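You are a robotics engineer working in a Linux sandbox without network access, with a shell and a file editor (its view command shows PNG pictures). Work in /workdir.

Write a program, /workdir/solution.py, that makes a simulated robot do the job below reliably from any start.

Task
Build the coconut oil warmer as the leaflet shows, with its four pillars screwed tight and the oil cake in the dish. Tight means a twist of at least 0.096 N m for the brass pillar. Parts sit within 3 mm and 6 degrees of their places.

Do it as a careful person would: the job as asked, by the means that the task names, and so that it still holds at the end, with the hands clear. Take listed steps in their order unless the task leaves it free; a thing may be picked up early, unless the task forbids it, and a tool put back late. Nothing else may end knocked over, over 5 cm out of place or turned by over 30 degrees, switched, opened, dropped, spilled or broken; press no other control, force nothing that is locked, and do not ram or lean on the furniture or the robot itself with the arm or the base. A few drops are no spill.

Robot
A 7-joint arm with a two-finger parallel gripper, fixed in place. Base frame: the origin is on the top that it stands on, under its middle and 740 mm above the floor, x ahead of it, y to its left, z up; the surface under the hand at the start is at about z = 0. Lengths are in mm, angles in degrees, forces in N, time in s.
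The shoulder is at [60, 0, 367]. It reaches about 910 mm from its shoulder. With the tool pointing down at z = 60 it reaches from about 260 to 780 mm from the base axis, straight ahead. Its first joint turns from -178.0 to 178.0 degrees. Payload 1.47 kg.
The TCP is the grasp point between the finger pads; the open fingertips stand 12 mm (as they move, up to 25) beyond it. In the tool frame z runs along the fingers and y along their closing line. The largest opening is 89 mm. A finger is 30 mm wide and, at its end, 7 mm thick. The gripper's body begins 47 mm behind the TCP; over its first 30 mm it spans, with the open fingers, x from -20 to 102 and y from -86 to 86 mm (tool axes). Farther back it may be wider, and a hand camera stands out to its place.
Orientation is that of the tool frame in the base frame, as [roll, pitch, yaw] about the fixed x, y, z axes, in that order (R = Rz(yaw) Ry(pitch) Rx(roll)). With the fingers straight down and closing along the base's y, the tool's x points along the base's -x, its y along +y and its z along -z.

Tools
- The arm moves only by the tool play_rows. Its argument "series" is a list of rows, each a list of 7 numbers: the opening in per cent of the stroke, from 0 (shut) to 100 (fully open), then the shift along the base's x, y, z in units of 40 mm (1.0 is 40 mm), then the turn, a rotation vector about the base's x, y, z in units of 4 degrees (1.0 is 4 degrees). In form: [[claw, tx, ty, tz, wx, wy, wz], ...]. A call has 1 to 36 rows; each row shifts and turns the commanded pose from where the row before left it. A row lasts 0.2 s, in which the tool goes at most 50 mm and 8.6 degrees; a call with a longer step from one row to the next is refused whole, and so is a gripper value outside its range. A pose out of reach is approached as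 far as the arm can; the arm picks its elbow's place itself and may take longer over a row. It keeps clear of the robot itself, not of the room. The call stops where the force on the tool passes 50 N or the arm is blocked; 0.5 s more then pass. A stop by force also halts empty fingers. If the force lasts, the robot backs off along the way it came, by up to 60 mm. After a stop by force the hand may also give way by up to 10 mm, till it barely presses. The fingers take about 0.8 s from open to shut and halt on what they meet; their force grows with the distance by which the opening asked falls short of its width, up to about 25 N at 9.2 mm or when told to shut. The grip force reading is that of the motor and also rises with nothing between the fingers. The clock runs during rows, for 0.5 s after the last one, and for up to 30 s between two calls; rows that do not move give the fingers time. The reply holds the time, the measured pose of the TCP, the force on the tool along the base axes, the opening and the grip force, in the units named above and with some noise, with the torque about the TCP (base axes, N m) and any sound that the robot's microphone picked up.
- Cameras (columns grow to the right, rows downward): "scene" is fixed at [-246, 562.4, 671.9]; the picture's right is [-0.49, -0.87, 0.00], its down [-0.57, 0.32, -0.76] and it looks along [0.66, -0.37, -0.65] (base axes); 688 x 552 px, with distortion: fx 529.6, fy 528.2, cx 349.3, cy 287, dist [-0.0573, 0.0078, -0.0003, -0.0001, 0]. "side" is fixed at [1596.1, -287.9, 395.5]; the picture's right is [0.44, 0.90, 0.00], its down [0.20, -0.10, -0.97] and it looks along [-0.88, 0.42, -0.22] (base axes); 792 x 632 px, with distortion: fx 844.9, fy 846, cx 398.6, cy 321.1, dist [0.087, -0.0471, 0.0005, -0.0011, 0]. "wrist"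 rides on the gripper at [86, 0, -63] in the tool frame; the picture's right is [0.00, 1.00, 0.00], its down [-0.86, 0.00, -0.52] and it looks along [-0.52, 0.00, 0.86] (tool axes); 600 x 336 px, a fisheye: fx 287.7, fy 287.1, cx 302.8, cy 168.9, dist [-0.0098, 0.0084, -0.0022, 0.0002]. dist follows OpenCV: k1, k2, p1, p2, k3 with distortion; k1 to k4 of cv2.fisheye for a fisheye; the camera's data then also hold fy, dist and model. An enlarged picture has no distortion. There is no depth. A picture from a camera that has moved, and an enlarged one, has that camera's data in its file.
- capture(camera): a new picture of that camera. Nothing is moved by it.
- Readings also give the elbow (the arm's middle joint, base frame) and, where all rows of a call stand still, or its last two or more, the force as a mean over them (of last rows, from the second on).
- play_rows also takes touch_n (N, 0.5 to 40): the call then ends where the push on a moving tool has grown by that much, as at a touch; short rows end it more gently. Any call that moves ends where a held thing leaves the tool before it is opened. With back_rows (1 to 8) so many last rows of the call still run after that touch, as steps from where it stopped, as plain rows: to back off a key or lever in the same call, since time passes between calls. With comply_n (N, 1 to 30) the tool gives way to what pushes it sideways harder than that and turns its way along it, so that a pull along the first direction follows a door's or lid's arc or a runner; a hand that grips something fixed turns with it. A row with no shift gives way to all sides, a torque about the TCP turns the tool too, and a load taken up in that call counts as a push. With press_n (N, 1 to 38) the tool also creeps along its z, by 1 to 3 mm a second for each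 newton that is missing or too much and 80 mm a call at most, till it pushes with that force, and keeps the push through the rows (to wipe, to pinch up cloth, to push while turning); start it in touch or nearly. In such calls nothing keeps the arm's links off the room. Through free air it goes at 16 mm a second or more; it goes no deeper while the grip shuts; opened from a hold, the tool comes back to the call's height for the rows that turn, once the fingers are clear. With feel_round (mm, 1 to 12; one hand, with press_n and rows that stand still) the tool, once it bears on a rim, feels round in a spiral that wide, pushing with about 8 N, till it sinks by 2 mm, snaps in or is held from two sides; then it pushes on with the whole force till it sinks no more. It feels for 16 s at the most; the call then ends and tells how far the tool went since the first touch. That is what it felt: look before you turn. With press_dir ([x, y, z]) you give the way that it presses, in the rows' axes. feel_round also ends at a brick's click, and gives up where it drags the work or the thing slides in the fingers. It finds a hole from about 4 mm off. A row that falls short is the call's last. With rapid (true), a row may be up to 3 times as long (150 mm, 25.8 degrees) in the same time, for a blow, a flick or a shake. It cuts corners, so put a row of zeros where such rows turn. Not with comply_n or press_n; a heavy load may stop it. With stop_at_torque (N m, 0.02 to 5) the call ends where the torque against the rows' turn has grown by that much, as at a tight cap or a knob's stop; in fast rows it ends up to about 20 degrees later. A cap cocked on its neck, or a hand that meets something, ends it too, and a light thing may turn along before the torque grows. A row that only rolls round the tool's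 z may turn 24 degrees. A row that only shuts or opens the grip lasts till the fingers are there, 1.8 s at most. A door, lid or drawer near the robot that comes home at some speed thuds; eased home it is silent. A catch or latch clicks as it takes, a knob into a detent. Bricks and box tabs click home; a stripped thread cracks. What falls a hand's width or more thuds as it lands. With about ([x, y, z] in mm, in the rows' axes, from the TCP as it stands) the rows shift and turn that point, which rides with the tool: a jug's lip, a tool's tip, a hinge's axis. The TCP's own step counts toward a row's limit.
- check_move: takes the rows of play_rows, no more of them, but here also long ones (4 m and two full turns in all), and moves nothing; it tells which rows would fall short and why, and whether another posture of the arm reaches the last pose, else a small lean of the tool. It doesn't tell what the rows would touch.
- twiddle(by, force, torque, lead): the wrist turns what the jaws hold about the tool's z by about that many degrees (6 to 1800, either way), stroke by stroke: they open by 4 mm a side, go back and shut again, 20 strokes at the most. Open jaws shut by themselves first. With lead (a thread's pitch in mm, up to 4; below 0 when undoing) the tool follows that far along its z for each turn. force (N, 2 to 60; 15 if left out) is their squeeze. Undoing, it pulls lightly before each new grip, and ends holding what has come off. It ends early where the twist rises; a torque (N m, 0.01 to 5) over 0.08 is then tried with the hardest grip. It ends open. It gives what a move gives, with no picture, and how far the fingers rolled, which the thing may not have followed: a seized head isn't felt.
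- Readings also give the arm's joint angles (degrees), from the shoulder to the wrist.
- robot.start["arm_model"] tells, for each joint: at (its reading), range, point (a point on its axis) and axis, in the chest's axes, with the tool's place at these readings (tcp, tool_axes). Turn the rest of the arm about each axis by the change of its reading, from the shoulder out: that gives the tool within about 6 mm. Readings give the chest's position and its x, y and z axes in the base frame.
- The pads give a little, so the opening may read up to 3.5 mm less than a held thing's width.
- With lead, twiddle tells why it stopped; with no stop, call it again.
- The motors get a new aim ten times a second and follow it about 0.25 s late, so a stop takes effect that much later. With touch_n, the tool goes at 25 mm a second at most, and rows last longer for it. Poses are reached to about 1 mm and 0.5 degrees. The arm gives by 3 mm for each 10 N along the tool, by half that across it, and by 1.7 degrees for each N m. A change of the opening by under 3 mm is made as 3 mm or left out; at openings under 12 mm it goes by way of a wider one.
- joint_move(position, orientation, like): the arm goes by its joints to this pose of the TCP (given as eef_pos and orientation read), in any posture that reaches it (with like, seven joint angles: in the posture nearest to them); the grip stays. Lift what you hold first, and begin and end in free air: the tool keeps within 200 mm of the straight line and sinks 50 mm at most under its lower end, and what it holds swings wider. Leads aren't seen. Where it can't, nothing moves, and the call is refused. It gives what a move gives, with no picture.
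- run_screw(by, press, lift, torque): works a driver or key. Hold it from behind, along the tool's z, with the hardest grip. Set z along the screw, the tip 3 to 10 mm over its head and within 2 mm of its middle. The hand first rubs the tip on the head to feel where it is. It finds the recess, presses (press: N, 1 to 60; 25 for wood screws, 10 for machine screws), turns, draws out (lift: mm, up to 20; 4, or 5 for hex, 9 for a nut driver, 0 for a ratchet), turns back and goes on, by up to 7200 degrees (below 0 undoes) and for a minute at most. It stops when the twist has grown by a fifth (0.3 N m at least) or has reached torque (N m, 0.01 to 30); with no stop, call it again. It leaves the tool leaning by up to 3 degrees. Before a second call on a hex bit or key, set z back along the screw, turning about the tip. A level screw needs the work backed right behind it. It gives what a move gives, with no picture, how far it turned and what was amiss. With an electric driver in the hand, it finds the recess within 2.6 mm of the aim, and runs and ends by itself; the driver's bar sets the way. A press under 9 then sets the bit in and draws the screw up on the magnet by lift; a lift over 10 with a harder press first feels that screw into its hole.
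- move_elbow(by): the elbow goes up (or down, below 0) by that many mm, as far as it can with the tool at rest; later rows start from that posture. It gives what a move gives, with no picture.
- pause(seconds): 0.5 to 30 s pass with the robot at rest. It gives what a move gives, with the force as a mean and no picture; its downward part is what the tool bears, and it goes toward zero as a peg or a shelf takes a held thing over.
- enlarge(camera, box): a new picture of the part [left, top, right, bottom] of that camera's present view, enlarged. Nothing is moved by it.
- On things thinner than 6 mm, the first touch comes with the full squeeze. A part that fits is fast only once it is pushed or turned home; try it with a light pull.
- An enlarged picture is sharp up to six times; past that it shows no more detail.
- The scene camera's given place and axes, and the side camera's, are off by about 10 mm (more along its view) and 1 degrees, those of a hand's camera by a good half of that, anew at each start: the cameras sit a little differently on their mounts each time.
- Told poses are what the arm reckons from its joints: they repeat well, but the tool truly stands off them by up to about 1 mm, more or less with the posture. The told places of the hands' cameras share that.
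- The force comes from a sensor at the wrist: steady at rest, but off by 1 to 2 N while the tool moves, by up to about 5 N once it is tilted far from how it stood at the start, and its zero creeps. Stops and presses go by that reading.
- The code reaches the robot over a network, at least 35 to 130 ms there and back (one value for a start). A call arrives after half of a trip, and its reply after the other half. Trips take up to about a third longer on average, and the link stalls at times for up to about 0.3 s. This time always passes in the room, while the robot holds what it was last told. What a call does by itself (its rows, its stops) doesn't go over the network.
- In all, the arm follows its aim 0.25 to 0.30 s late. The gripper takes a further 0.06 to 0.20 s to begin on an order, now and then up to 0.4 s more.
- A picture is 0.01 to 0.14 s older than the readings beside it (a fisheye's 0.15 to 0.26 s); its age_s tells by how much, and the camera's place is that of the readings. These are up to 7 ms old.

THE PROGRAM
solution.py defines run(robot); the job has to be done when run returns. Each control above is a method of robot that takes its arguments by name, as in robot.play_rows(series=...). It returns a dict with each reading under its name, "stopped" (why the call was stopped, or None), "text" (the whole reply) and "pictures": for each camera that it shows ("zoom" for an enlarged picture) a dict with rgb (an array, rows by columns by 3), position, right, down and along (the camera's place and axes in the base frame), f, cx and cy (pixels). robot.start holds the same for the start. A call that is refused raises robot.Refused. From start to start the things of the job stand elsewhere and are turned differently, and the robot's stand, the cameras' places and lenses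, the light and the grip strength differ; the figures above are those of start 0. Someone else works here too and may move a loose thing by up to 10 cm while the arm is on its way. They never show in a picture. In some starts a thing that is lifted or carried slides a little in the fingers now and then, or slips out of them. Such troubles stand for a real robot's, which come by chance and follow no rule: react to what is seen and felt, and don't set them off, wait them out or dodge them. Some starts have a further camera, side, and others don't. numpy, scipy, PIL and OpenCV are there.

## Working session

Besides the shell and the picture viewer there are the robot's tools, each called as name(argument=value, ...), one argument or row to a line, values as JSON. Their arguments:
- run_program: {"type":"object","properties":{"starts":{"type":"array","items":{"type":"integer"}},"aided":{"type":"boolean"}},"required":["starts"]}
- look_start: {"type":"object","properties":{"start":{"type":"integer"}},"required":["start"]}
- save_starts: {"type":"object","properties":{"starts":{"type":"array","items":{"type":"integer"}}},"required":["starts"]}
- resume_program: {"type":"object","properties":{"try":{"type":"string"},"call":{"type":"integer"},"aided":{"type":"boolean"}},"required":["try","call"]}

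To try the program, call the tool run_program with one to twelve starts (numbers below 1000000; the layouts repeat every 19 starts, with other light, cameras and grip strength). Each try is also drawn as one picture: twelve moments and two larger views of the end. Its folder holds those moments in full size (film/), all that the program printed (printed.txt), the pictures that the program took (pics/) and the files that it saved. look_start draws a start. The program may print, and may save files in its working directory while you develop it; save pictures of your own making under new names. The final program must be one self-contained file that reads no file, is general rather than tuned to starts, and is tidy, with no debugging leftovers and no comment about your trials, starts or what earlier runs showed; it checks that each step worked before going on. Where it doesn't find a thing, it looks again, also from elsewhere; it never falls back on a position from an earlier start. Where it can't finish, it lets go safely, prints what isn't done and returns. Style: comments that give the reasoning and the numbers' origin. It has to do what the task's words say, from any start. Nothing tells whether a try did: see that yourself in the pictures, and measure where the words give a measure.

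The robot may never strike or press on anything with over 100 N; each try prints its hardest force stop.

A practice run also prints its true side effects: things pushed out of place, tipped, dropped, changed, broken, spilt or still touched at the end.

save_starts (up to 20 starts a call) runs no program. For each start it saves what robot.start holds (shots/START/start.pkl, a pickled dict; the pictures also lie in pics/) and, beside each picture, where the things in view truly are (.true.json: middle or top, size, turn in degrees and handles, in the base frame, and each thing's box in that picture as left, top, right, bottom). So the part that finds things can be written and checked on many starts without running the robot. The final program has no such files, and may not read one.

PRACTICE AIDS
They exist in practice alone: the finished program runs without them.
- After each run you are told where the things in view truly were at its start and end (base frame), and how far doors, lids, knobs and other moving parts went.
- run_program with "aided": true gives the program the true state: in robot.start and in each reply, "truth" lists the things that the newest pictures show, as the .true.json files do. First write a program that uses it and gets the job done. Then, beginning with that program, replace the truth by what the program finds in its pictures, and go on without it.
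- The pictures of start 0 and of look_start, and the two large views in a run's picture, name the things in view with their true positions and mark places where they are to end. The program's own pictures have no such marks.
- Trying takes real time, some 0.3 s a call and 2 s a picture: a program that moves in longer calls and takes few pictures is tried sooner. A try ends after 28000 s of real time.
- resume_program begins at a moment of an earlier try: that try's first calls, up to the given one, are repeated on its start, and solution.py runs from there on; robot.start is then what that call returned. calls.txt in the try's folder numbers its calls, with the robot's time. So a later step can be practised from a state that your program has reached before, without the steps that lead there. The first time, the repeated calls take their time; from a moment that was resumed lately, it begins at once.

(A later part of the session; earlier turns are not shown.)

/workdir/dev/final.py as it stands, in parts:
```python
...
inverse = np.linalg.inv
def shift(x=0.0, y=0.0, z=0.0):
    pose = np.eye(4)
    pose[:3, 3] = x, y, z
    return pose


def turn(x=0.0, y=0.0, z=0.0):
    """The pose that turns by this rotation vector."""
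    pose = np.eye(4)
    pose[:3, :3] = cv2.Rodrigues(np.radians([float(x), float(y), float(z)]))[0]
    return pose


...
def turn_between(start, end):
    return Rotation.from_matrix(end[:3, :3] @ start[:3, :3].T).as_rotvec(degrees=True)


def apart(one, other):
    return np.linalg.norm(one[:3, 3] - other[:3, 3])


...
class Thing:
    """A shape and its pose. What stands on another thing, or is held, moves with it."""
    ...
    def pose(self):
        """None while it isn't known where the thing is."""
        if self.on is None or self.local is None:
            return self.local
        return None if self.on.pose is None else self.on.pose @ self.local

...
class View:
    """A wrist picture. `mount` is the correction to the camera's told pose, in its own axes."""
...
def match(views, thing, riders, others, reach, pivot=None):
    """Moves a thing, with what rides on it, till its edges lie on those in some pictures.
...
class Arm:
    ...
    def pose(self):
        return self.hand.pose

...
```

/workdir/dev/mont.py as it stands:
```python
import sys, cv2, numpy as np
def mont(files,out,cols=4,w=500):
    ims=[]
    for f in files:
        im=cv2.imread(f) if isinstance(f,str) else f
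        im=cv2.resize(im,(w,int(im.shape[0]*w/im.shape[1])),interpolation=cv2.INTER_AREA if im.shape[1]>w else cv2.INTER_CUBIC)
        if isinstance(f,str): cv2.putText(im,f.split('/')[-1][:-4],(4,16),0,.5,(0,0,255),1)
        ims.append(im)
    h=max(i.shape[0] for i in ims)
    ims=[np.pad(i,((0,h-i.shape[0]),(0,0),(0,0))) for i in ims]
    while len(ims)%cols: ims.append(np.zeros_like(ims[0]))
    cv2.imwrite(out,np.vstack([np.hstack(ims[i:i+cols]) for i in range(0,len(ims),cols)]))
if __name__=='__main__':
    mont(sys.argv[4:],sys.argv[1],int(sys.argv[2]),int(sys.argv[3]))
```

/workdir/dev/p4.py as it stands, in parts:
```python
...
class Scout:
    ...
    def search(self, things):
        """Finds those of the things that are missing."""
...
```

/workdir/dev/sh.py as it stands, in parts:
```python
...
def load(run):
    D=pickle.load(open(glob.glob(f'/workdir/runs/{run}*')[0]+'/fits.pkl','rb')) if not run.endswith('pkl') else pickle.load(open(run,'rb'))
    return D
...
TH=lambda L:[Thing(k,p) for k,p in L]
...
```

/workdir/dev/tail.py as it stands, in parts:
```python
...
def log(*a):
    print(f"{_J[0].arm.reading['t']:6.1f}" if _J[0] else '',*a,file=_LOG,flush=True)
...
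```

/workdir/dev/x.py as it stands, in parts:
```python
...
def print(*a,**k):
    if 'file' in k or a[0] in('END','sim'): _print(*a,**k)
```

```bash
cd /workdir/runs && awk '$1>780 && $1<930' 030_start44/log.txt | cut -c1-300; grep ELBOW 030_start44/log.txt
```

```text
 798.9    #318 fit tealight HELD 0.95 d [-0.81 -0.07  0.38] rot [ 0.19 -0.35  0.  ] at [ 534.5 -186.1  110.9] 
 798.9    #319 fit slate 0.79 d [ 0.1  -0.35  0.  ] rot [ 0.    0.   -0.02] at [ 517.2 -163.4    0. ] 
 798.9    #320 fit cup 0.97 d [ 0.79 -0.52  0.  ] rot [ 0.  0. -0.] at [ 535.  -186.3   20. ] 
 808.0 #326 lower tealight True off [ 0.45 -0.26  5.52] lean 0.2 F [-0.4, -0.2, -0.3] (12s)
 813.8    #331 fit slate 0.84 d [-0.18  0.27  0.  ] rot [0.   0.   0.04] at [ 517.1 -163.1    0. ] 
 813.8    #332 fit tealight 0.96 d [ 1.11 -0.21  0.  ] rot [ 0.  0. -0.] at [ 536.  -186.3   26. ] 
 813.8 #332 advance tealight DONE off [ 1.11 -0.21  0.  ] (4s)
 813.8 #333 choose_grasp chimney [823.  -5.  57.   0.  35.  -0.] open 74 theta 35 out [ 0.  0. 45.] (3s)
 833.0    #343 fit chimney 0.96 d [-0.79 -0.22  0.  ] rot [0. 0. 0.] at [883.3 -71.4   0. ] 
 834.1    #345 play_rows {'touch_n': 6} eef_pos: [874.3, -71.8, 63.1] | wrist_force: [-0.2, 0.0, -0.5] | width: 74.5 | stopped in row 17: TOUCH
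 838.2 #345 pick TROUBLE the fingers met something on their way down
 847.2    #351 fit plate 0.97 d [-0.12 -0.16  0.  ] rot [ 0.    0.   -0.04] at [679.   60.5  12. ] 
 847.2    #352 fit chimney 0.08 d [-10.98  -4.13   0.  ] rot [0. 0. 0.] at [872.3 -75.5   0. ] 
 847.2    #353 fit lid 0.95 d [ 0.08 -0.22  0.  ] rot [0. 0. 0.] at [829.2  94.9   0. ] 
 847.2 #353 recover [590.  -5. 400.  -0.  31.   0.] w88.9 g0.0 e0 (13s)
 850.2    #358 fit chimney 0.96 d [-4.03 -0.81  0.  ] rot [0. 0. 0.] at [876.  -20.8   0. ] 
 850.2 #359 choose_grasp chimney [814.  -1.  57.   0.  30.  -0.] open 74 theta 30 out [ 0.  0. 45.] (1s)
 855.5    #363 fit chimney 1.00 d [-0.55  0.04  0.  ] rot [0. 0. 0.] at [875.4 -20.8   0. ] 
 868.4    #372 fit chimney HELD 0.91 d [ 0.48  0.11 -0.46] rot [ 0.06 -0.21 -0.  ] at [875.4 -20.9  45.8] 
 868.4 #372 pick chimney [814.  -1. 102.  -0.  30.   0.] w56.9 g27.2 e-2 (22s)
 868.4 #373 choose_seating chimney [507. -21.  77.   8.  30.   0.] fall 0  (1s)
 877.9    #379 fit chimney HELD 0.93 d [-0.02 -0.01  0.04] rot [-0.   -0.01 -0.  ] at [ 534.5 -185.5   99.4] 
 877.9    #380 fit slate 0.82 d [-0.33 -0.27  0.  ] rot [ 0.    0.   -0.01] at [ 516.7 -163.4    0. ] 
 884.2    #385 play_rows {'touch_n': 4} eef_pos: [532.0, -185.8, 77.3] | wrist_force: [-0.7, -0.1, 0.5] | width: 56.9 | stopped in row 14: TOUCH
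 887.7 #385 lower chimney True off [0.34 0.08 0.7 ] lean 0.4 F [-0.7, -0.1, 0.5] (14s)
 893.5    #390 fit slate 0.85 d [ 0.15 -0.1   0.  ] rot [ 0.    0.   -0.04] at [ 516.9 -163.5    0. ] 
 893.5    #391 fit chimney 0.89 d [0.41 0.25 0.  ] rot [0. 0. 0.] at [ 534.6 -185.2   20. ] 
 893.5 #391 advance chimney DONE off [0.41 0.25 0.  ] (4s)
 893.5 #392 choose_grasp plate [608.   2.  33. -20.  -0.  -0.] open 57.6 theta 0 out [ 0.  0. 45.] (0s)
 903.8    #399 fit plate 0.93 d [-0.79  0.24  0.  ] rot [ 0.    0.   -0.01] at [678.2  60.7  12. ] 
 916.1    #407 fit plate HELD 0.95 d [-0.23 -0.05 -0.44] rot [ 0.04  0.06 -1.06] at [677.2  60.8  57.1] 
 916.1 #407 pick plate [606.   2.  77. -20.   0.  -0.] w41.0 g27.5 e6 (24s)
 916.1 #408 choose_seating plate [490. -25. 118. -28.   0.  -0.] fall 0  (0s)
 922.9    #413 fit plate HELD 0.93 d [-0.01  0.01  0.02] rot [-0.    0.01  0.  ] at [ 533.6 -185.2  178.1] 
 922.9    #414 fit slate 0.76 d [-0.25  0.36  0.  ] rot [0.   0.   0.09] at [ 516.6 -163.1    0. ] 
 118.3    #90 ELBOW twiddle 106 [ 24.  30. -45. 132.  42.  32. 168.] [ 470. -179.  102.]
 278.8    #144 ELBOW twiddle 118 [ 30.  38. -45. 120.  43.  40. 166.] [ 542. -122.  102.]
 439.9    #192 ELBOW twiddle 116 [ 17.  48. -43. 102.  43.  47. 164.] [ 598. -194.  104.]
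 500.7    #193 ELBOW twiddle 91 [ 10.  44. -34. 102.  34.  44. 122.] [ 600. -193.  102.]
 536.2    #194 ELBOW play_rows 89 [ 11.  41. -36. 102.  32.  46. 123.] [ 600. -193.  128.]
 537.9    #195 ELBOW play_rows 83 [ 14.  36. -39. 102.  28.  52. 126.] [ 599. -193.  182.]
 539.9    #196 ELBOW pause 83 [ 14.  36. -39. 102.  28.  52. 126.] [ 599. -193.  182.]
 604.7    #248 ELBOW twiddle 126 [ 14.  43. -45. 112.  45.  44. 163.] [ 527. -251.  102.]
```

```bash
cd /workdir/runs && awk '$1>760 && $1<945' 030_start43/log.txt | grep -v ELBOW | cut -c1-260; echo; awk '$1>1340' 030_start43/log.txt | cut -c1-200
```

```text
 766.2 #289 lower cup True off [-0.52 -0.35 -1.66] lean 0.5 F [-2.1, -2.6, 9.8] (46s)
 774.1    #295 fit slate 0.84 d [-0.04 -0.28  0.  ] rot [0.   0.   0.03] at [514.6 310.6   0. ] 
 774.1    #296 fit cup 0.94 d [-0.88  0.13  0.  ] rot [0. 0. 0.] at [514.8 338.7  20. ] 
 774.1 #296 advance cup DONE off [-0.88  0.13  0.  ] (4s)
 774.1 #297 choose_grasp tealight [807.   2.  33.   0.  30.  -0.] open 52.6 theta 30 out [ 0.  0. 45.] (1s)
 785.2    #304 fit tealight 0.88 d [-0.25  0.37  0.  ] rot [0. 0. 0.] at [869.7  23.7   0. ] 
 799.7    #315 fit tealight HELD 0.94 d [-3.45  0.01  1.12] rot [ 1.48 -5.56 -0.  ] at [867.3  23.7  42. ] lean 6
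 799.7 #315 pick tealight [806.   2.  78.  -0.  30.   0.] w37.2 g24.9 e-4 (26s)
 799.7 #316 choose_seating tealight [562.  37.  65.   3.  36.  -1.] fall 3  (1s)
 808.0    #321 fit tealight HELD 0.91 d [ 1.36  0.75 -2.11] rot [-3.   -4.05 -0.  ] at [515.5 338.  112.1] 
 808.0    #322 fit slate 0.69 d [ 0.43 -0.16  0.  ] rot [ 0.    0.   -0.06] at [515.  310.5   0. ] 
 808.0    #323 fit cup 0.82 d [1.89 0.52 0.  ] rot [0. 0. 0.] at [517.2 339.1  20. ] 
 808.0 #323 choose_seating tealight NONE (1s)
 808.0 #324 choose_seating tealight [504.  11.  33.   2.  40.   2.] fall 0 RELAY (1s)
 808.0 #325 choose_grasp tealight [511.  11.  31.   0.  -0.  -0.] open 52.6 theta 0 out [ 0.  0. 45.] (1s)
 808.0 #326 choose_seating tealight [504.  11.  33.   2.  40.   2.] fall 0 RELAY (0s)
 816.5    #331 fit tealight HELD 0.90 d [-1.36 -0.17  2.02] rot [ 1.58  3.83 -0.  ] at [562.6  95.3  77.8] 
 816.5 #332 choose_seating tealight [564.  37.  63.   3.  36.   0.] fall 1  (1s)
 823.4    #337 fit tealight HELD 0.83 d [ 1.85 -0.11 -1.36] rot [0.11 0.2  0.  ] at [517.7 339.7 109.2] 
 823.4    #338 fit slate 0.68 d [-0.17 -0.19  0.  ] rot [0.   0.   0.05] at [514.9 310.3   0. ] 
 823.4    #339 fit cup 0.80 d [1.72 0.68 0.  ] rot [ 0.  0. -0.] at [518.7 339.6  20. ] 
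 830.0    #344 play_rows {'touch_n': 4} eef_pos: [513.9, 336.7, 67.1] | wrist_force: [-0.1, 0.2, 1.1] | width: 37.2 | stopped in row 6: TOUCH
 831.7 #344 lower tealight False off [ 0.37 -0.03  7.15] lean 0.1 F [-0.1, 0.2, 1.1] (11s)
 831.7 #344 advance TROUBLE the tealight won't go down into its place
 834.9 #346 recover [565.  37.  91.   3.  36.   0.] w37.2 g24.8 e-8 (6s)
 834.9 #347 choose_seating tealight [570.  37.  63. -78.  36.   0.] fall 3  (2s)
 853.8    #360 fit tealight HELD 0.86 d [-0.51  0.59 -0.72] rot [-2.56 -4.1  -0.  ] at [517.7 339.5 109.8] 
 853.8    #361 fit slate 0.80 d [-0.3   0.31  0.  ] rot [ 0.    0.   -0.02] at [514.6 310.6   0. ] 
 853.8    #362 fit cup 0.78 d [ 0.2 -1.7  0. ] rot [0. 0. 0.] at [518.6 338.2  20. ] 
 853.8 #362 choose_seating tealight NONE (1s)
 853.8 #363 choose_seating tealight [504.  11.  33.   2.  40.   3.] fall 0 RELAY (2s)
 853.8 #364 choose_grasp tealight [511.  11.  31.   0.  -0.  -0.] open 52.6 theta 0 out [ 0.  0. 45.] (1s)
 853.8 #365 choose_seating tealight [504.  11.  33.   2.  40.   3.] fall 0 RELAY (1s)
 873.4    #376 fit tealight HELD 0.94 d [-1.3  -0.45  2.12] rot [2.41 3.96 0.  ] at [562.4  95.5  77.8] 
 873.4 #377 choose_seating tealight [570.  37.  63. -87.  36.   0.] fall 1  (2s)
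 892.7    #389 fit tealight HELD 0.88 d [ 1.27  0.45 -1.97] rot [-2.63 -4.08 -0.  ] at [518.3 337.8 108.8] 
 892.7    #390 fit slate 0.81 d [-0.14  0.1   0.  ] rot [0.   0.   0.03] at [514.4 310.7   0. ] 
 892.7    #391 fit cup 0.82 d [-0.97 -1.83  0.  ] rot [ 0.  0. -0.] at [517.5 336.5  20. ] 
 892.7 #391 choose_seating tealight NONE (1s)
 892.7 #392 choose_seating tealight [504.  11.  33.   2.  40.   3.] fall 0 RELAY (2s)
 892.7 #393 choose_grasp tealight [511.  11.  31.   0.  -0.  -0.] open 52.6 theta 0 out [ 0.  0. 45.] (1s)
 892.7 #394 choose_seating tealight [504.  11.  33.   2.  40.   3.] fall 0 RELAY (1s)
 914.8    #406 fit tealight HELD 0.89 d [-1.21 -0.45  1.97] rot [ 2.54  4.04 -0.  ] at [563.2  96.2  78.2] 
 914.8 #407 choose_seating tealight [568.  37.  63. -87.  36.   0.] fall 1  (2s)
 936.7    #420 fit tealight HELD 0.92 d [ 4.83 -0.04 -2.77] rot [0.31 2.95 0.  ] at [519.2 334.3 111.9] 
 936.7    #421 fit slate 0.82 d [ 0.08 -0.11  0.  ] rot [0.   0.   0.01] at [514.5 310.6   0. ] 
 936.7    #422 fit cup 1.00 d [-0.27 -0.29  0.  ] rot [ 0.  0. -0.] at [517.3 336.1  20. ] 
 936.7 #423 choose_seating tealight [568.  37.  63. -87.  33.   0.] fall 6  (2s)
 942.3    #428 fit tealight HELD 0.98 d [-0.76 -0.05  1.28] rot [-0.25  3.96  0.  ] at [517.2 336.1 110.5] 
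 942.3    #429 fit slate 0.82 d [-0.21 -0.29  0.  ] rot [ 0.    0.   -0.02] at [514.3 310.3   0. ] 
 942.3    #430 fit cup 0.82 d [ 0.1  -0.12  0.  ] rot [0. 0. 0.] at [517.2 335.7  20. ] 
 942.3 #431 choose_seating tealight [567.  36.  63.  94.  29.   0.] fall 4  (4s)

1340.7    #736 play_rows {'touch_n': 4} eef_pos: [544.7, 230.3, 141.5] | wrist_force: [0.2, 0.1, 0.7] | width: 15.6 | stopped in row 23: TOUCH
1346.3 #736 lower brush True off [ 0.21 -0.11 -0.26] lean 0.0 F [0.2, 0.1, 0.7] (19s)
1352.1    #741 fit slate 0.70 d [0.   0.12 0.  ] rot [0.   0.   0.03] at [514.7 311.1   0. ] 
1352.1    #742 fit brush 0.85 d [-0.92 -0.49  0.  ] rot [ 0.1   0.01 -0.  ] at [544.5 229.3  20. ] 
1352.1 #742 advance brush DONE off [-0.92 -0.49  0.  ] (4s)
1359.9    #749 fit slate 0.72 d [ 0.53 -0.06  0.  ] rot [0.   0.   0.04] at [515.3 311.    0. ] 
1359.9    #750 fit lid 0.98 d [0.68 0.94 0.  ] rot [ 0.  0. -0.] at [516.3 339.9 133. ] 
1359.9 #750 advance lid DONE off [0.68 0.94 0.  ] (7s)
1364.2    #754 fit slate 0.80 d [-0.35  0.07  0.  ] rot [ 0.    0.   -0.09] at [514.9 311.1   0. ] 
1364.2    #755 fit dipper 0.92 d [0.98 0.04 0.  ] rot [ 0.24 -0.39 -0.  ] at [478.6 232.6  20. ] 
1364.2 #755 advance dipper DONE off [0.98 0.04 0.  ] (6s)
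1368.2    #759 fit slate 0.79 d [ 0.14 -0.16  0.  ] rot [ 0.    0.   -0.04] at [515.1 310.9   0. ] 
1368.2    #760 fit brush 0.50 d [0.04 0.02 0.  ] rot [-1.04  2.94 -0.  ] at [545.7 229.6  20. ] 
1391.5 #782 examine brush X0 [546. 230.] 0.73:[545. 229.  84.]L0 0.70:[545. 229.  84.]L0 0.47:[545. 229.  84.]L180 (33s)
1391.5 #782 spot_fallen brush FOUND [544.89 229.2   84.  ] lean 0 (33s)
1412.1    #789 fit slate 0.79 d [0.04 0.18 0.  ] rot [ 0.    0.   -0.01] at [515.1 311.1   0. ] 
1412.1    #790 fit brush 0.44 d [ 0.09  0.02 -0.  ] rot [-1.04  3.27 -0.  ] at [545.8 229.7  20. ] 
1435.3 #812 examine brush X1 [546. 230.] 0.75:[545. 229.  84.]L0 0.75:[545. 229.  84.]L0 0.51:[545. 229.  84.]L180 (31s)
1435.3 #812 spot_fallen brush FOUND [544.71 229.35  84.  ] lean 0 (31s)
1455.4    #819 fit slate 0.79 d [-0.09 -0.11  0.  ] rot [0.   0.   0.05] at [515. 311.   0.] 
1455.4    #820 fit brush 0.38 d [ 0.06 -0.02  0.  ] rot [-1.86  2.35 -0.  ] at [545.7 229.6  20. ] 
1480.2 #843 examine brush X2 [546. 230.] 0.75:[545. 229.  84.]L0 0.74:[545. 229.  84.]L0 0.49:[545. 229.  84.]L180 (36s)
1480.2 #843 spot_fallen brush FOUND [544.83 229.25  84.  ] lean 0 (36s)
1501.3    #850 fit slate 0.78 d [-0.07  0.33  0.  ] rot [ 0.    0.   -0.01] at [514.9 311.3   0. ] 
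1501.3    #851 fit brush 0.75 d [-0.18 -0.14  0.  ] rot [ 0.21 -0.24 -0.  ] at [545.4 229.8  20. ] 
1501.3 #851 advance brush DONE off [-0.18 -0.14  0.  ] (59s)
```

```bash
cd /workdir/dev && cat sh.py && python3 sh.py 030_start43 3 520 315 321 323 331 337 339 420 428 760
```

```text
import sys,pickle,glob
exec(open('/workdir/dev/final.py').read())
from mont import mont
np.set_printoptions(precision=2,suppress=True,linewidth=170)
def load(run):
    D=pickle.load(open(glob.glob(f'/workdir/runs/{run}*')[0]+'/fits.pkl','rb')) if not run.endswith('pkl') else pickle.load(open(run,'rb'))
    return D
def vw(d):
    p=dict(d['pic']); p['rgb']=cv2.imdecode(p['rgb'],1); return View(p,d['mount'],d['balls'])
def draw(v,things,others=[],k=2):
    im=cv2.resize(v.picture['rgb'][...,::-1],None,fx=k,fy=k,interpolation=cv2.INTER_CUBIC)
    if things:
      for u in v.project(v.outline(things,others)[0]): cv2.circle(im,(int((u[0]*k+(k-1)/2)*16),int((u[1]*k+(k-1)/2)*16)),40,(255,0,255),-1,cv2.LINE_AA,4)
    return im
TH=lambda L:[Thing(k,p) for k,p in L]
if __name__=='__main__':
    D={d['id']:d for d in load(sys.argv[1]+'/fits.pkl' if '/' in sys.argv[1] else sys.argv[1])}; ims=[]
    for i in sys.argv[4:]:
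        d=D[int(i)]; f=d['fits'][-1] if d['fits'] else None
        im=draw(vw(d),[Thing(f['kind'],f['p1'])]+TH(f['riders']),TH(f['others'])) if f else draw(vw(d),[])
        cv2.putText(im,i,(10,50),0,1.6,(0,0,255),3); ims.append(im)
    mont(ims,'/workdir/v/a.png',int(sys.argv[2]),int(sys.argv[3]))
```

View /workdir/v/a.png

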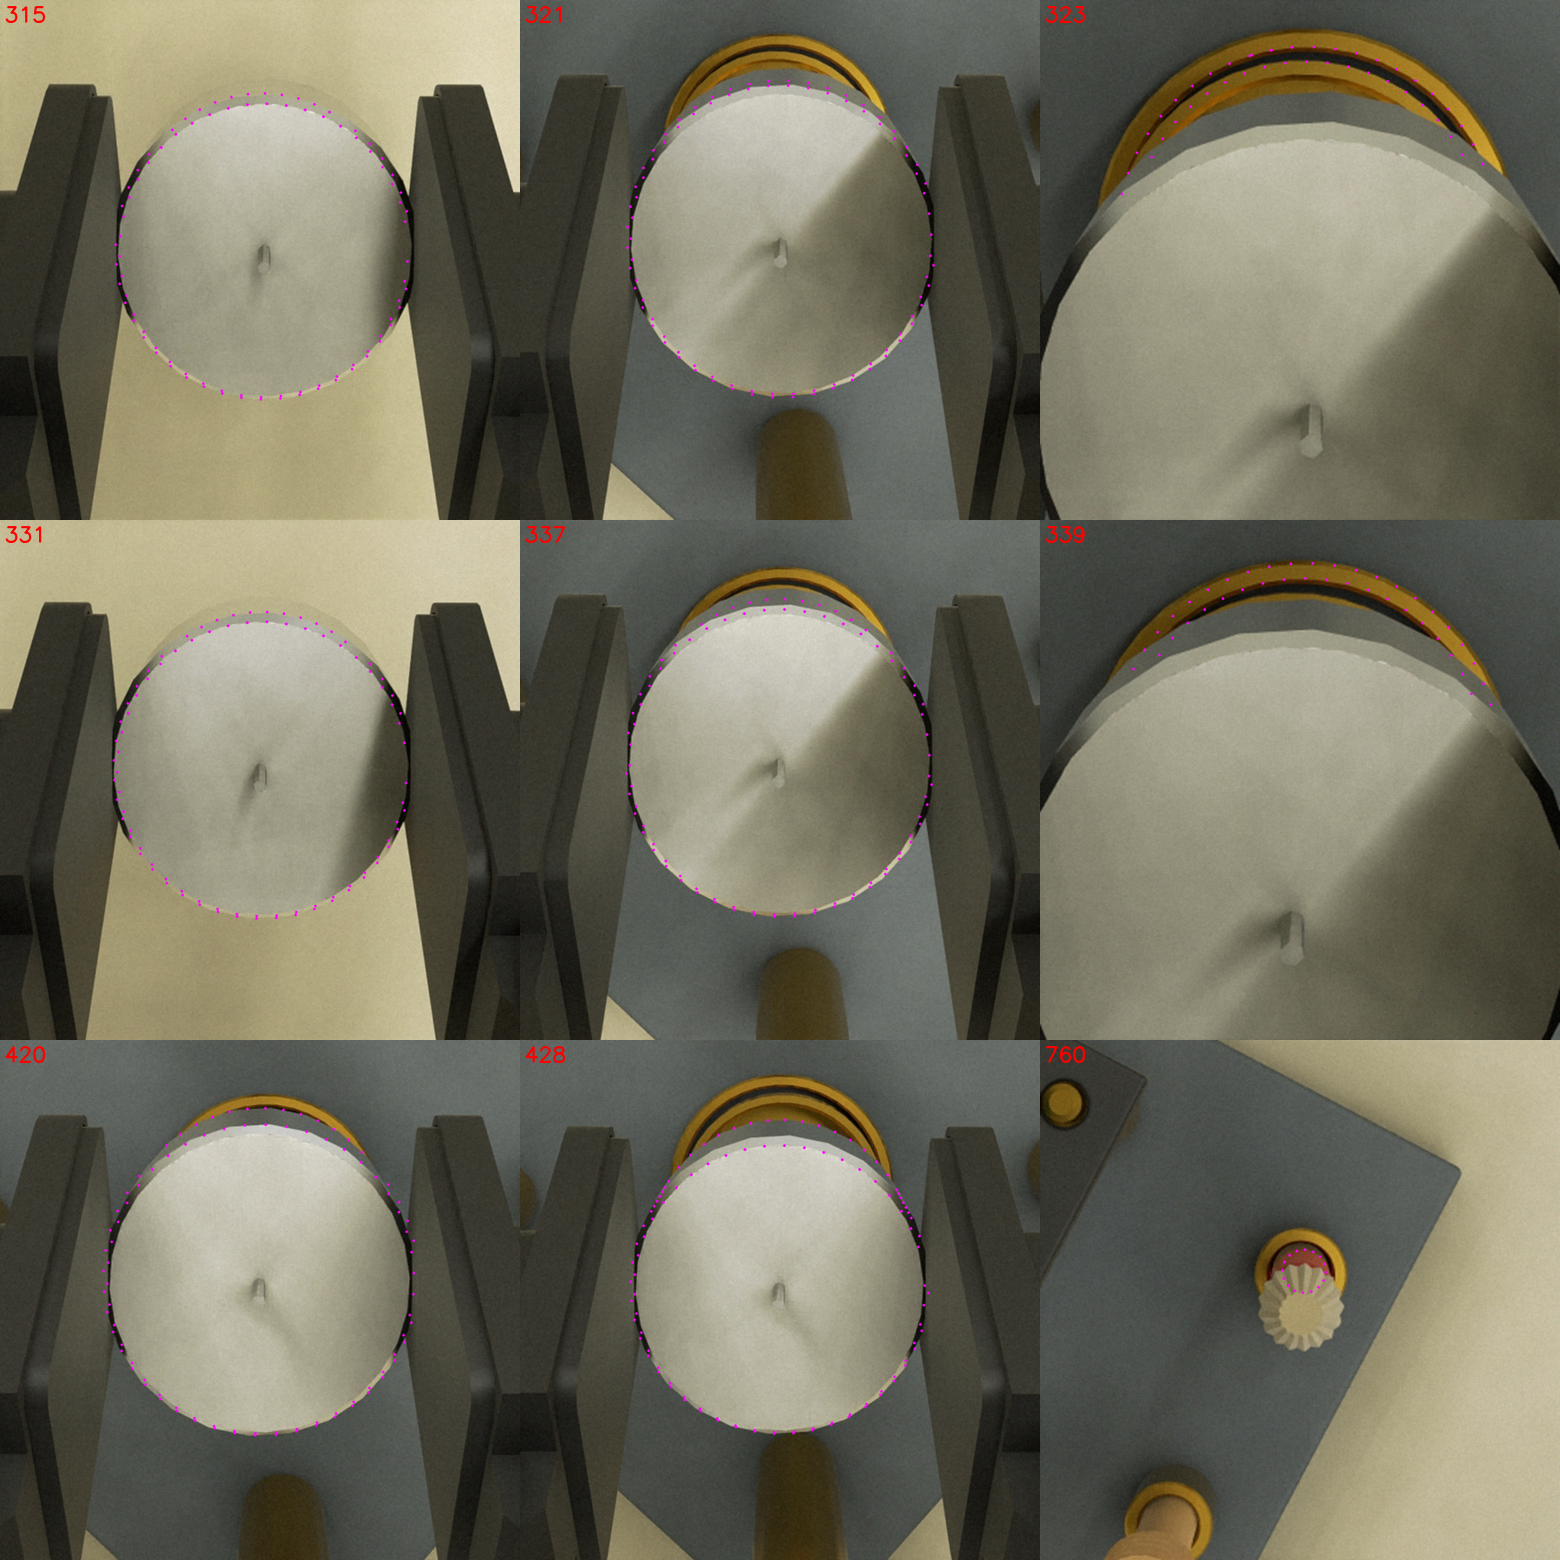

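```bash
cd /workdir/dev && ls ../runs | sed 's/_.*//' | uniq -c | tail -12; du -sh ../runs; cat > t30.py <<'E'
import sys,glob
sys.argv=['x']+sys.argv[1:]
from sh import *
def V(d):
    p=dict(d['pic'])
    if p['rgb'].ndim<3 or p['rgb'].shape[-1]!=3: p['rgb']=cv2.imdecode(p['rgb'],1)
    return View(p,d['mount'],d['balls'])
out=[]
for run in sys.argv[2:]:
  for path in sorted(glob.glob(f'/workdir/runs/{run}*/fits.pkl')):
    D=pickle.load(open(path,'rb')); name=path.split('/')[3]
    for d in D:
        F=[f for f in d['fits'] if f['held']]
        if not F: continue
        f=F[0]; v=V(d); pivot=f['pivot']; R=[]
        for reach in ([1,1,1,.5,1],[4,1,4,1.5,4]):
            t=Thing(f['kind'],f['p0']); s=match([v],t,[],TH(f['others']),[*reach,2*(not t.round)],pivot)
            R.append((s,(t.pose[:3,3]-f['p0'][:3,3])@pivot[:3,:3],turn_between(f['p0'],t.pose)@pivot[:3,:3],t.pose))
        out.append((name,d['id'],f['kind'],R))
        diff=np.linalg.norm(R[0][3][:3,3]-R[1][3][:3,3])
        if diff>1.2: print(name,d['id'],f['kind'],f'{R[0][0]:.2f} {R[1][0]:.2f}',R[0][1],R[0][2][:2],'|',R[1][1],R[1][2][:2],flush=True)
pickle.dump(out,open(sys.argv[1],'wb')); print(len(out))
E
(timeout 550 python3 t30.py h0.pkl 030 024 > a.txt 2>&1 &  timeout 550 python3 t30.py h1.pkl 025 > b.txt 2>&1; wait); cat a.txt b.txt
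```

```text
      6 019
      4 020
      4 021
      8 022
      8 023
      1 024
      9 025
     12 026
      1 027
     12 028
      9 029
      2 030
8.1G	../runs
030_start43 315 tealight 0.89 0.92 [0.09 0.27 0.33] [0.85 1.26] | [-3.25 -0.03  1.15] [ 1.55 -4.94]
030_start43 337 tealight 0.97 0.92 [ 1.46 -0.09 -1.63] [-0.03 -2.  ] | [ 5.09 -0.04 -3.03] [0.17 3.12]
030_start43 420 tealight 0.93 0.92 [ 1.31  0.18 -1.5 ] [-1. -2.] | [ 4.82 -0.04 -2.77] [0.3  2.94]
030_start43 428 tealight 0.95 0.97 [ 0.08  0.02 -0.08] [-0.06  0.06] | [-0.75 -0.04  1.27] [-0.25  3.97]
030_start43 467 tealight 0.96 0.98 [0.01 0.05 0.04] [-0.21  0.07] | [-0.83 -0.02  1.4 ] [0.15 3.97]
62
025_start21 529 lid 0.85 0.75 [ 0.76  0.32 -0.37] [ 0.29 -0.25] | [-0.95  0.34 -0.56] [ 0.35 -5.4 ]
025_start21 534 lid 0.73 0.74 [ 0.42  0.01 -0.16] [-0.02  0.36] | [-1.09  0.49  0.16] [-1.18 -2.44]
025_start24 346 chimney 0.18 0.24 [0.2  0.39 0.07] [-0.34  0.92] | [2.15 0.95 4.11] [ 0.33 -3.17]
025_start35 427 tealight 0.79 0.92 [ 0.03 -0.04 -0.02] [ 0.39 -0.06] | [ 1.09  0.05 -0.61] [0.69 4.35]
025_start35 532 dish 0.97 0.83 [-0.38  0.52 -0.03] [ 0.05 -0.34] | [-1.59  0.06  3.38] [0.26 1.55]
025_start35 537 dish 0.82 0.97 [ 0.18  0.1  -0.08] [-0.05  0.13] | [ 1.37  0.46 -3.49] [-0.15 -1.74]
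025_start36 408 dish 0.96 0.81 [-0.12  0.38 -0.43] [-0.02 -0.24] | [-1.36  0.61  0.18] [-0.95 -2.82]
224
```

```bash
cd /workdir/runs && python3 - <<'E'
import re,glob,numpy as np
for p in sorted(glob.glob('0[12]*/log.txt')):
    if p[:3] in ('026','027','028') or p[:3]<'015': continue
    for l in open(p):
        m=re.search(r'#(\d+) fit (\w+) HELD ([\d.]+) d \[(.*?)\] rot \[(.*?)\]',l)
        if m:
            d=np.array(m[4].split(),float); r=np.array(m[5].split(),float)
            if np.linalg.norm(d)>2 : print(p[:12],m[1],m[2],m[3],d,r)
E
```

```text
015_start18/ 64 pillar 0.63 [ 8.47  1.28 -4.35] [-1.55  3.46  0.  ]
015_start18/ 64 pillar 0.93 [18.69  0.54  0.56] [-0.47 18.27  0.  ]
016_start18/ 427 dish 0.99 [-1.04  1.65  0.45] [-2.81 -0.83 -0.  ]
017_start2/l 171 pillar 0.56 [ 0.2  -0.51  7.83] [ 0.38  1.88 -0.  ]
017_start2/l 171 pillar 0.93 [-0.75 -0.5  18.96] [ 0.33  0.18 -0.  ]
017_start3/l 554 brush 0.93 [ 3.16 -0.54  0.47] [ 0.25  3.46 -0.  ]
017_start6/l 569 brush 0.89 [ 5.3  -0.93  2.01] [0.48 5.07 0.  ]
017_start6/l 575 brush 0.97 [-7.    0.18 -3.41] [-0.19 -6.56 -0.  ]
017_start9/l 60 pillar 0.93 [ 3.65  0.67 -3.85] [-0.72  2.53 -0.  ]
019_start0/l 405 dish 0.69 [-3.74  0.65  2.91] [ 0.26 -3.96 -0.  ]
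019_start0/l 644 brush 0.97 [-1.9  -0.45  1.98] [ 0.38 -0.99 -0.  ]
019_start12/ 573 brush 0.99 [-2.34 -0.32  0.49] [ 0.26 -0.19  0.  ]
019_start12/ 631 brush 0.97 [-3.68 -0.43  0.66] [ 0.4  -2.87  0.  ]
019_start12/ 667 brush 0.91 [ 0.87 -1.08  1.48] [ 0.65  0.56 -0.  ]
019_start12/ 672 brush 0.96 [-3.69  0.15 -0.32] [-0.08 -2.71  0.  ]
019_start20/ 637 brush 0.96 [3.53 0.65 0.02] [-0.15  3.94  0.  ]
019_start23/ 75 pillar 0.60 [ 0.07 -0.16 13.07] [0.07 5.79 0.  ]
019_start23/ 75 pillar 0.91 [-3.35 -0.49 15.  ] [ 0.7  -0.54  0.  ]
019_start23/ 82 pillar 0.97 [0.88 0.38 1.83] [-0.29  0.93  0.  ]
019_start23/ 629 brush 0.88 [4.61 0.3  2.72] [-0.24  4.34 -0.  ]
019_start23/ 637 brush 0.96 [-3.7  -0.54 -6.25] [ 0.71 -5.58 -0.  ]
019_start23/ 680 brush 0.96 [-3.26 -0.1  -1.02] [ 0.11 -2.73 -0.  ]
019_start23/ 716 brush 0.88 [ 3.78 -0.06  1.39] [0.32 2.12 0.  ]
019_start23/ 721 brush 0.96 [-3.65 -0.2  -0.95] [ 0.18 -3.04 -0.  ]
019_start23/ 757 brush 0.90 [-1.88  0.3  -1.29] [ 0.19 -2.82 -0.  ]
019_start23/ 794 brush 0.96 [-3.21 -0.19 -1.06] [ 0.18 -2.68  0.  ]
019_start23/ 826 brush 0.96 [-3.18 -0.09 -1.09] [ 0.13 -2.71  0.  ]
019_start23/ 840 brush 0.93 [-5.2   1.55 -1.07] [-0.71 -3.44 -0.  ]
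019_start23/ 863 brush 0.97 [-2.22  1.29 -2.36] [-0.63 -1.43  0.  ]
019_start23/ 880 brush 1.00 [-2.78  1.19 -1.12] [-0.54 -2.03 -0.  ]
019_start23/ 907 brush 0.85 [ 2.33 -0.37  1.31] [ 0.47  1.37 -0.  ]
019_start23/ 912 brush 0.96 [-3.27 -0.12 -0.84] [ 0.13 -2.69 -0.  ]
019_start23/ 960 brush 0.97 [-4.96  2.04 -2.13] [-1.02 -2.82  0.  ]
019_start23/ 998 brush 0.96 [-3.38 -0.04 -1.18] [ 0.13 -2.98 -0.  ]
019_start23/ 1004 brush 0.97 [-1.35 -0.21  3.06] [-0.01  0.61 -0.  ]
019_start27/ 324 tealight 0.66 [-2.   -0.28  0.64] [-0.16 -4.93 -0.  ]
019_start27/ 642 brush 0.92 [-4.27  0.08 -0.02] [-0.12 -3.17  0.  ]
019_start9/l 600 brush 0.97 [-3.35  0.65  0.48] [-0.27 -2.91  0.  ]
019_start9/l 633 brush 0.97 [-4.47 -0.45  0.85] [ 0.29 -3.02 -0.  ]
019_start9/l 665 brush 0.99 [-3.84  0.27  0.12] [-0.1  -2.81 -0.  ]
019_start9/l 701 brush 0.96 [-4.25 -0.34  0.65] [ 0.22 -3.01  0.  ]
019_start9/l 739 brush 0.99 [-3.67  0.1  -0.43] [-0.03 -2.75 -0.  ]
019_start9/l 788 brush 0.97 [-1.11 -0.14  2.04] [ 0.11 -0.47 -0.  ]
019_start9/l 822 brush 0.95 [-2.9   0.11  0.41] [-0.05 -2.35 -0.  ]
019_start9/l 858 brush 0.96 [-3.95  1.5   0.44] [-0.72 -2.94 -0.  ]
019_start9/l 890 brush 0.95 [-3.26 -0.86  0.2 ] [ 0.47 -2.55  0.  ]
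020_start12/ 164 pillar 0.77 [ 3.75 -0.26 -5.12] [ 0.73 -2.09  0.  ]
020_start12/ 164 pillar 0.78 [ 3.76 -0.26 -5.12] [ 0.73 -2.08  0.  ]
020_start23/ 167 pillar 0.76 [ 3.36  0.2  -4.97] [-3.    0.56 -0.  ]
020_start23/ 167 pillar 0.76 [ 3.36  0.2  -4.98] [-3.    0.56 -0.  ]
022_start4/l 68 pillar 0.94 [-0.85  0.44  4.42] [-0.52  0.53 -0.  ]
023_start5/l 103 pillar 0.77 [-2.49 -0.05 -0.33] [ 0.46 -1.37 -0.  ]
023_start5/l 103 pillar 0.77 [-2.93 -0.06 -0.23] [ 0.48 -1.56 -0.  ]
023_start5/l 110 pillar 0.94 [ 2.73 -0.17 -0.48] [0.05 1.35 0.  ]
025_start14/ 212 pillar 0.91 [ 1.57 -0.07 -1.61] [0.4 0.7 0. ]
025_start24/ 222 pillar 0.93 [ 2.34 -0.09 -0.48] [0.21 1.22 0.  ]
025_start24/ 346 chimney 0.23 [2.02 0.91 4.07] [ 0.37 -3.3   0.  ]
025_start24/ 346 chimney 0.85 [-0.51  0.77 16.66] [-0.93 -0.63  0.  ]
025_start35/ 69 pillar 0.94 [-0.13  0.34  2.59] [-0.44  0.63 -0.  ]
025_start35/ 532 dish 0.83 [-1.58  0.06  3.38] [ 0.26  1.55 -0.  ]
025_start35/ 537 dish 0.97 [ 1.38  0.46 -3.49] [-0.15 -1.74 -0.  ]
025_start42/ 472 cake 0.53 [-8.94 -0.13  3.33] [-1.13 17.84  0.  ]
```

```bash
cd /workdir/runs && python3 - <<'E'
import re,glob,numpy as np
from collections import defaultdict
A=defaultdict(list)
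for p in sorted(glob.glob('0[23]*/log.txt')):
    if p[:3] in ('026','027','028') or p[:3]<'022': continue
    L=open(p).read().split('\n')
    for a,b,c in zip(L,L[1:],L[2:]):
        if 'HELD' in a and 'fit slate' in b and ' fit ' in c and 'HELD' not in c and a.split()[0]==c.split()[0]:
            m=re.search(r'#(\d+) fit (\w+) ([\d.]+) d \[(.*?)\]',c)
            if not m: continue
            d=np.array(m[4].split(),float)
            A[a.split()[3]+'/'+m[2]].append((float(m[3]),np.linalg.norm(d)))
for k,v in A.items():
    print(k,len(v),' '.join(f'{s:.2f}:{d:.1f}' for s,d in sorted(v,key=lambda x:-x[1])[:14]),'median',np.median([d for s,d in v]).round(2))
E
```

```text
tealight/cup 26 0.82:3.0 0.82:2.1 0.82:2.0 0.80:1.8 0.78:1.7 0.98:0.9 0.97:0.9 0.96:0.7 0.97:0.6 1.00:0.4 0.96:0.3 0.97:0.3 0.95:0.3 0.99:0.2 median 0.26
dish/plate 19 0.84:1.2 0.85:0.8 0.79:0.6 0.90:0.3 0.86:0.3 0.89:0.2 0.85:0.2 0.91:0.2 0.86:0.2 0.85:0.2 0.90:0.2 0.81:0.2 0.95:0.1 0.82:0.1 median 0.21
cake/dish 19 0.99:0.8 0.98:0.3 0.93:0.2 1.00:0.2 0.98:0.2 0.96:0.2 1.00:0.2 0.83:0.2 0.99:0.2 0.95:0.2 0.99:0.1 1.00:0.1 0.99:0.1 0.69:0.1 median 0.15
lid/dish 17 0.84:0.8 0.80:0.7 0.89:0.4 0.99:0.3 0.97:0.2 0.96:0.2 0.98:0.1 0.97:0.1 0.99:0.1 0.96:0.1 0.97:0.1 0.97:0.1 0.97:0.1 0.92:0.1 median 0.13
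```

```bash
cd /workdir/dev && cat > t31.py <<'E'
import sys,glob
from sh import *
def V(d):
    p=dict(d['pic'])
    if p['rgb'].ndim<3 or p['rgb'].shape[-1]!=3: p['rgb']=cv2.imdecode(p['rgb'],1)
    return View(p,d['mount'],d['balls'])
rng=np.random.default_rng(int(sys.argv[1])); out=[]
for path in sorted(glob.glob(f'/workdir/runs/025*/fits.pkl'))[int(sys.argv[1])::2][:3]:
    D=pickle.load(open(path,'rb')); name=path.split('/')[3]
    for d in D:
        F=[f for f in d['fits'] if f['held']]
        if not F or F[0]['s']<.85 or apart(F[0]['p0'],F[0]['p1'])>1: continue
        f=F[0]; v=V(d); pivot=f['pivot']; R=[]; true=f['p1']
        dz=rng.uniform(1.5,7); ry=rng.normal(0,2)
        p0=shift(z=dz)@pivot@turn(y=ry)@inverse(pivot)@true
        for reach in ([1,1,1,.5,1],[4,1,4,1.5,4],[12,1,12,1.5,20]):
            t=Thing(f['kind'],p0); s=match([v],t,[],TH(f['others']),[*reach,2*(not t.round)],pivot)
            e=t.pose[:3,3]-true[:3,3]; R.append((s,np.hypot(*e[:2]),e[2]))
        out.append((f['kind'],dz,ry,R))
pickle.dump(out,open(f'h{sys.argv[1]}.pkl','wb'))
E
(timeout 550 python3 t31.py 0 &  timeout 550 python3 t31.py 1; wait); cat > t32.py <<'E'
import pickle,numpy as np
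O=pickle.load(open('h0.pkl','rb'))+pickle.load(open('h1.pkl','rb'))
def pick(R,order,doubt,stop):
    best=(0,None)
    for i in order:
        s=R[i][0]-doubt[i]
        if s>best[0]: best=(s,R[i])
        if R[i][0]>stop: break
    return best[1]
for nm,a in dict(old=((1,2),(0,0,0),.8),n1=((0,1,2),(0,.15,.15),.8),n2=((0,1,2),(0,.1,.1),.85),n3=((0,1,2),(0,.05,.05),.85),n4=((0,1,2),(0,.05,.08),.88)).items():
    P=[(k,pick(R,*a)) for k,dz,ry,R in O]
    print(nm,len(P),[f'{k[:4]}:{r[0]:.2f},{r[1]:.1f},{r[2]:.1f}' for k,r in P if r[1]>1.2 or abs(r[2])>2])
E
python3 t32.py
```

```text
old 110 ['pill:0.69,1.8,-3.0', 'dish:0.87,1.3,-0.5']
n1 110 ['pill:0.60,2.0,3.7', 'dipp:0.91,2.7,5.6', 'cup:0.86,1.5,1.2', 'dish:0.87,1.3,-0.5', 'dipp:0.85,2.1,4.2', 'brus:0.78,1.1,2.4', 'cup:0.94,1.6,1.3', 'cup:0.88,1.4,1.2', 'brus:0.82,1.0,2.7']
n2 110 ['pill:0.60,2.0,3.7', 'dipp:0.91,2.7,5.6', 'cup:0.86,1.5,1.2', 'dish:0.87,1.3,-0.5', 'dipp:0.85,2.1,4.2', 'cup:0.94,1.6,1.3', 'cup:0.88,1.4,1.2', 'brus:0.82,1.0,2.7']
n3 110 ['pill:0.69,1.8,-3.0', 'dipp:0.91,2.7,5.6', 'cup:0.86,1.5,1.2', 'dish:0.87,1.3,-0.5', 'cup:0.94,1.6,1.3', 'cup:0.88,1.4,1.2']
n4 110 ['pill:0.69,1.8,-3.0', 'dipp:0.91,2.7,5.6', 'dish:0.87,1.3,-0.5', 'cup:0.94,1.6,1.3', 'cup:0.88,1.4,1.2']
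```

```bash
cd /workdir/dev && cat > t32.py <<'E'
import pickle,numpy as np
O=pickle.load(open('h0.pkl','rb'))+pickle.load(open('h1.pkl','rb'))
def pick(R,order,doubt,stop):
    best=(0,None)
    for i in order:
        s=R[i][0]-doubt[i]
        if s>best[0]: best=(s,R[i])
        if i and best[0]>stop: break
    return best[1]
for nm,a in dict(old=((1,2),(0,0,0),.8),n3=((0,1,2),(0,.05,.05),.8),n4=((0,1,2),(0,.04,.08),.8),n5=((0,1,2),(0,.05,.1),2)).items():
    P=[(k,pick(R,*a)) for k,dz,ry,R in O]
    print(nm,len(P),[f'{k[:4]}:{r[0]:.2f},{r[1]:.1f},{r[2]:.1f}' for k,r in P if r[1]>1.2 or abs(r[2])>2])
E
python3 t32.py
```

```text
old 110 ['pill:0.69,1.8,-3.0', 'dish:0.87,1.3,-0.5']
n3 110 ['pill:0.69,1.8,-3.0', 'dipp:0.91,2.7,5.6', 'dish:0.87,1.3,-0.5', 'cup:0.94,1.6,1.3', 'cup:0.88,1.4,1.2']
n4 110 ['pill:0.69,1.8,-3.0', 'dipp:0.91,2.7,5.6', 'dish:0.87,1.3,-0.5', 'cup:0.88,1.4,1.2']
n5 110 ['pill:0.60,2.0,3.7', 'dipp:0.91,2.7,5.6', 'dish:0.87,1.3,-0.5', 'cup:0.94,1.6,1.3', 'cup:0.88,1.4,1.2']
```

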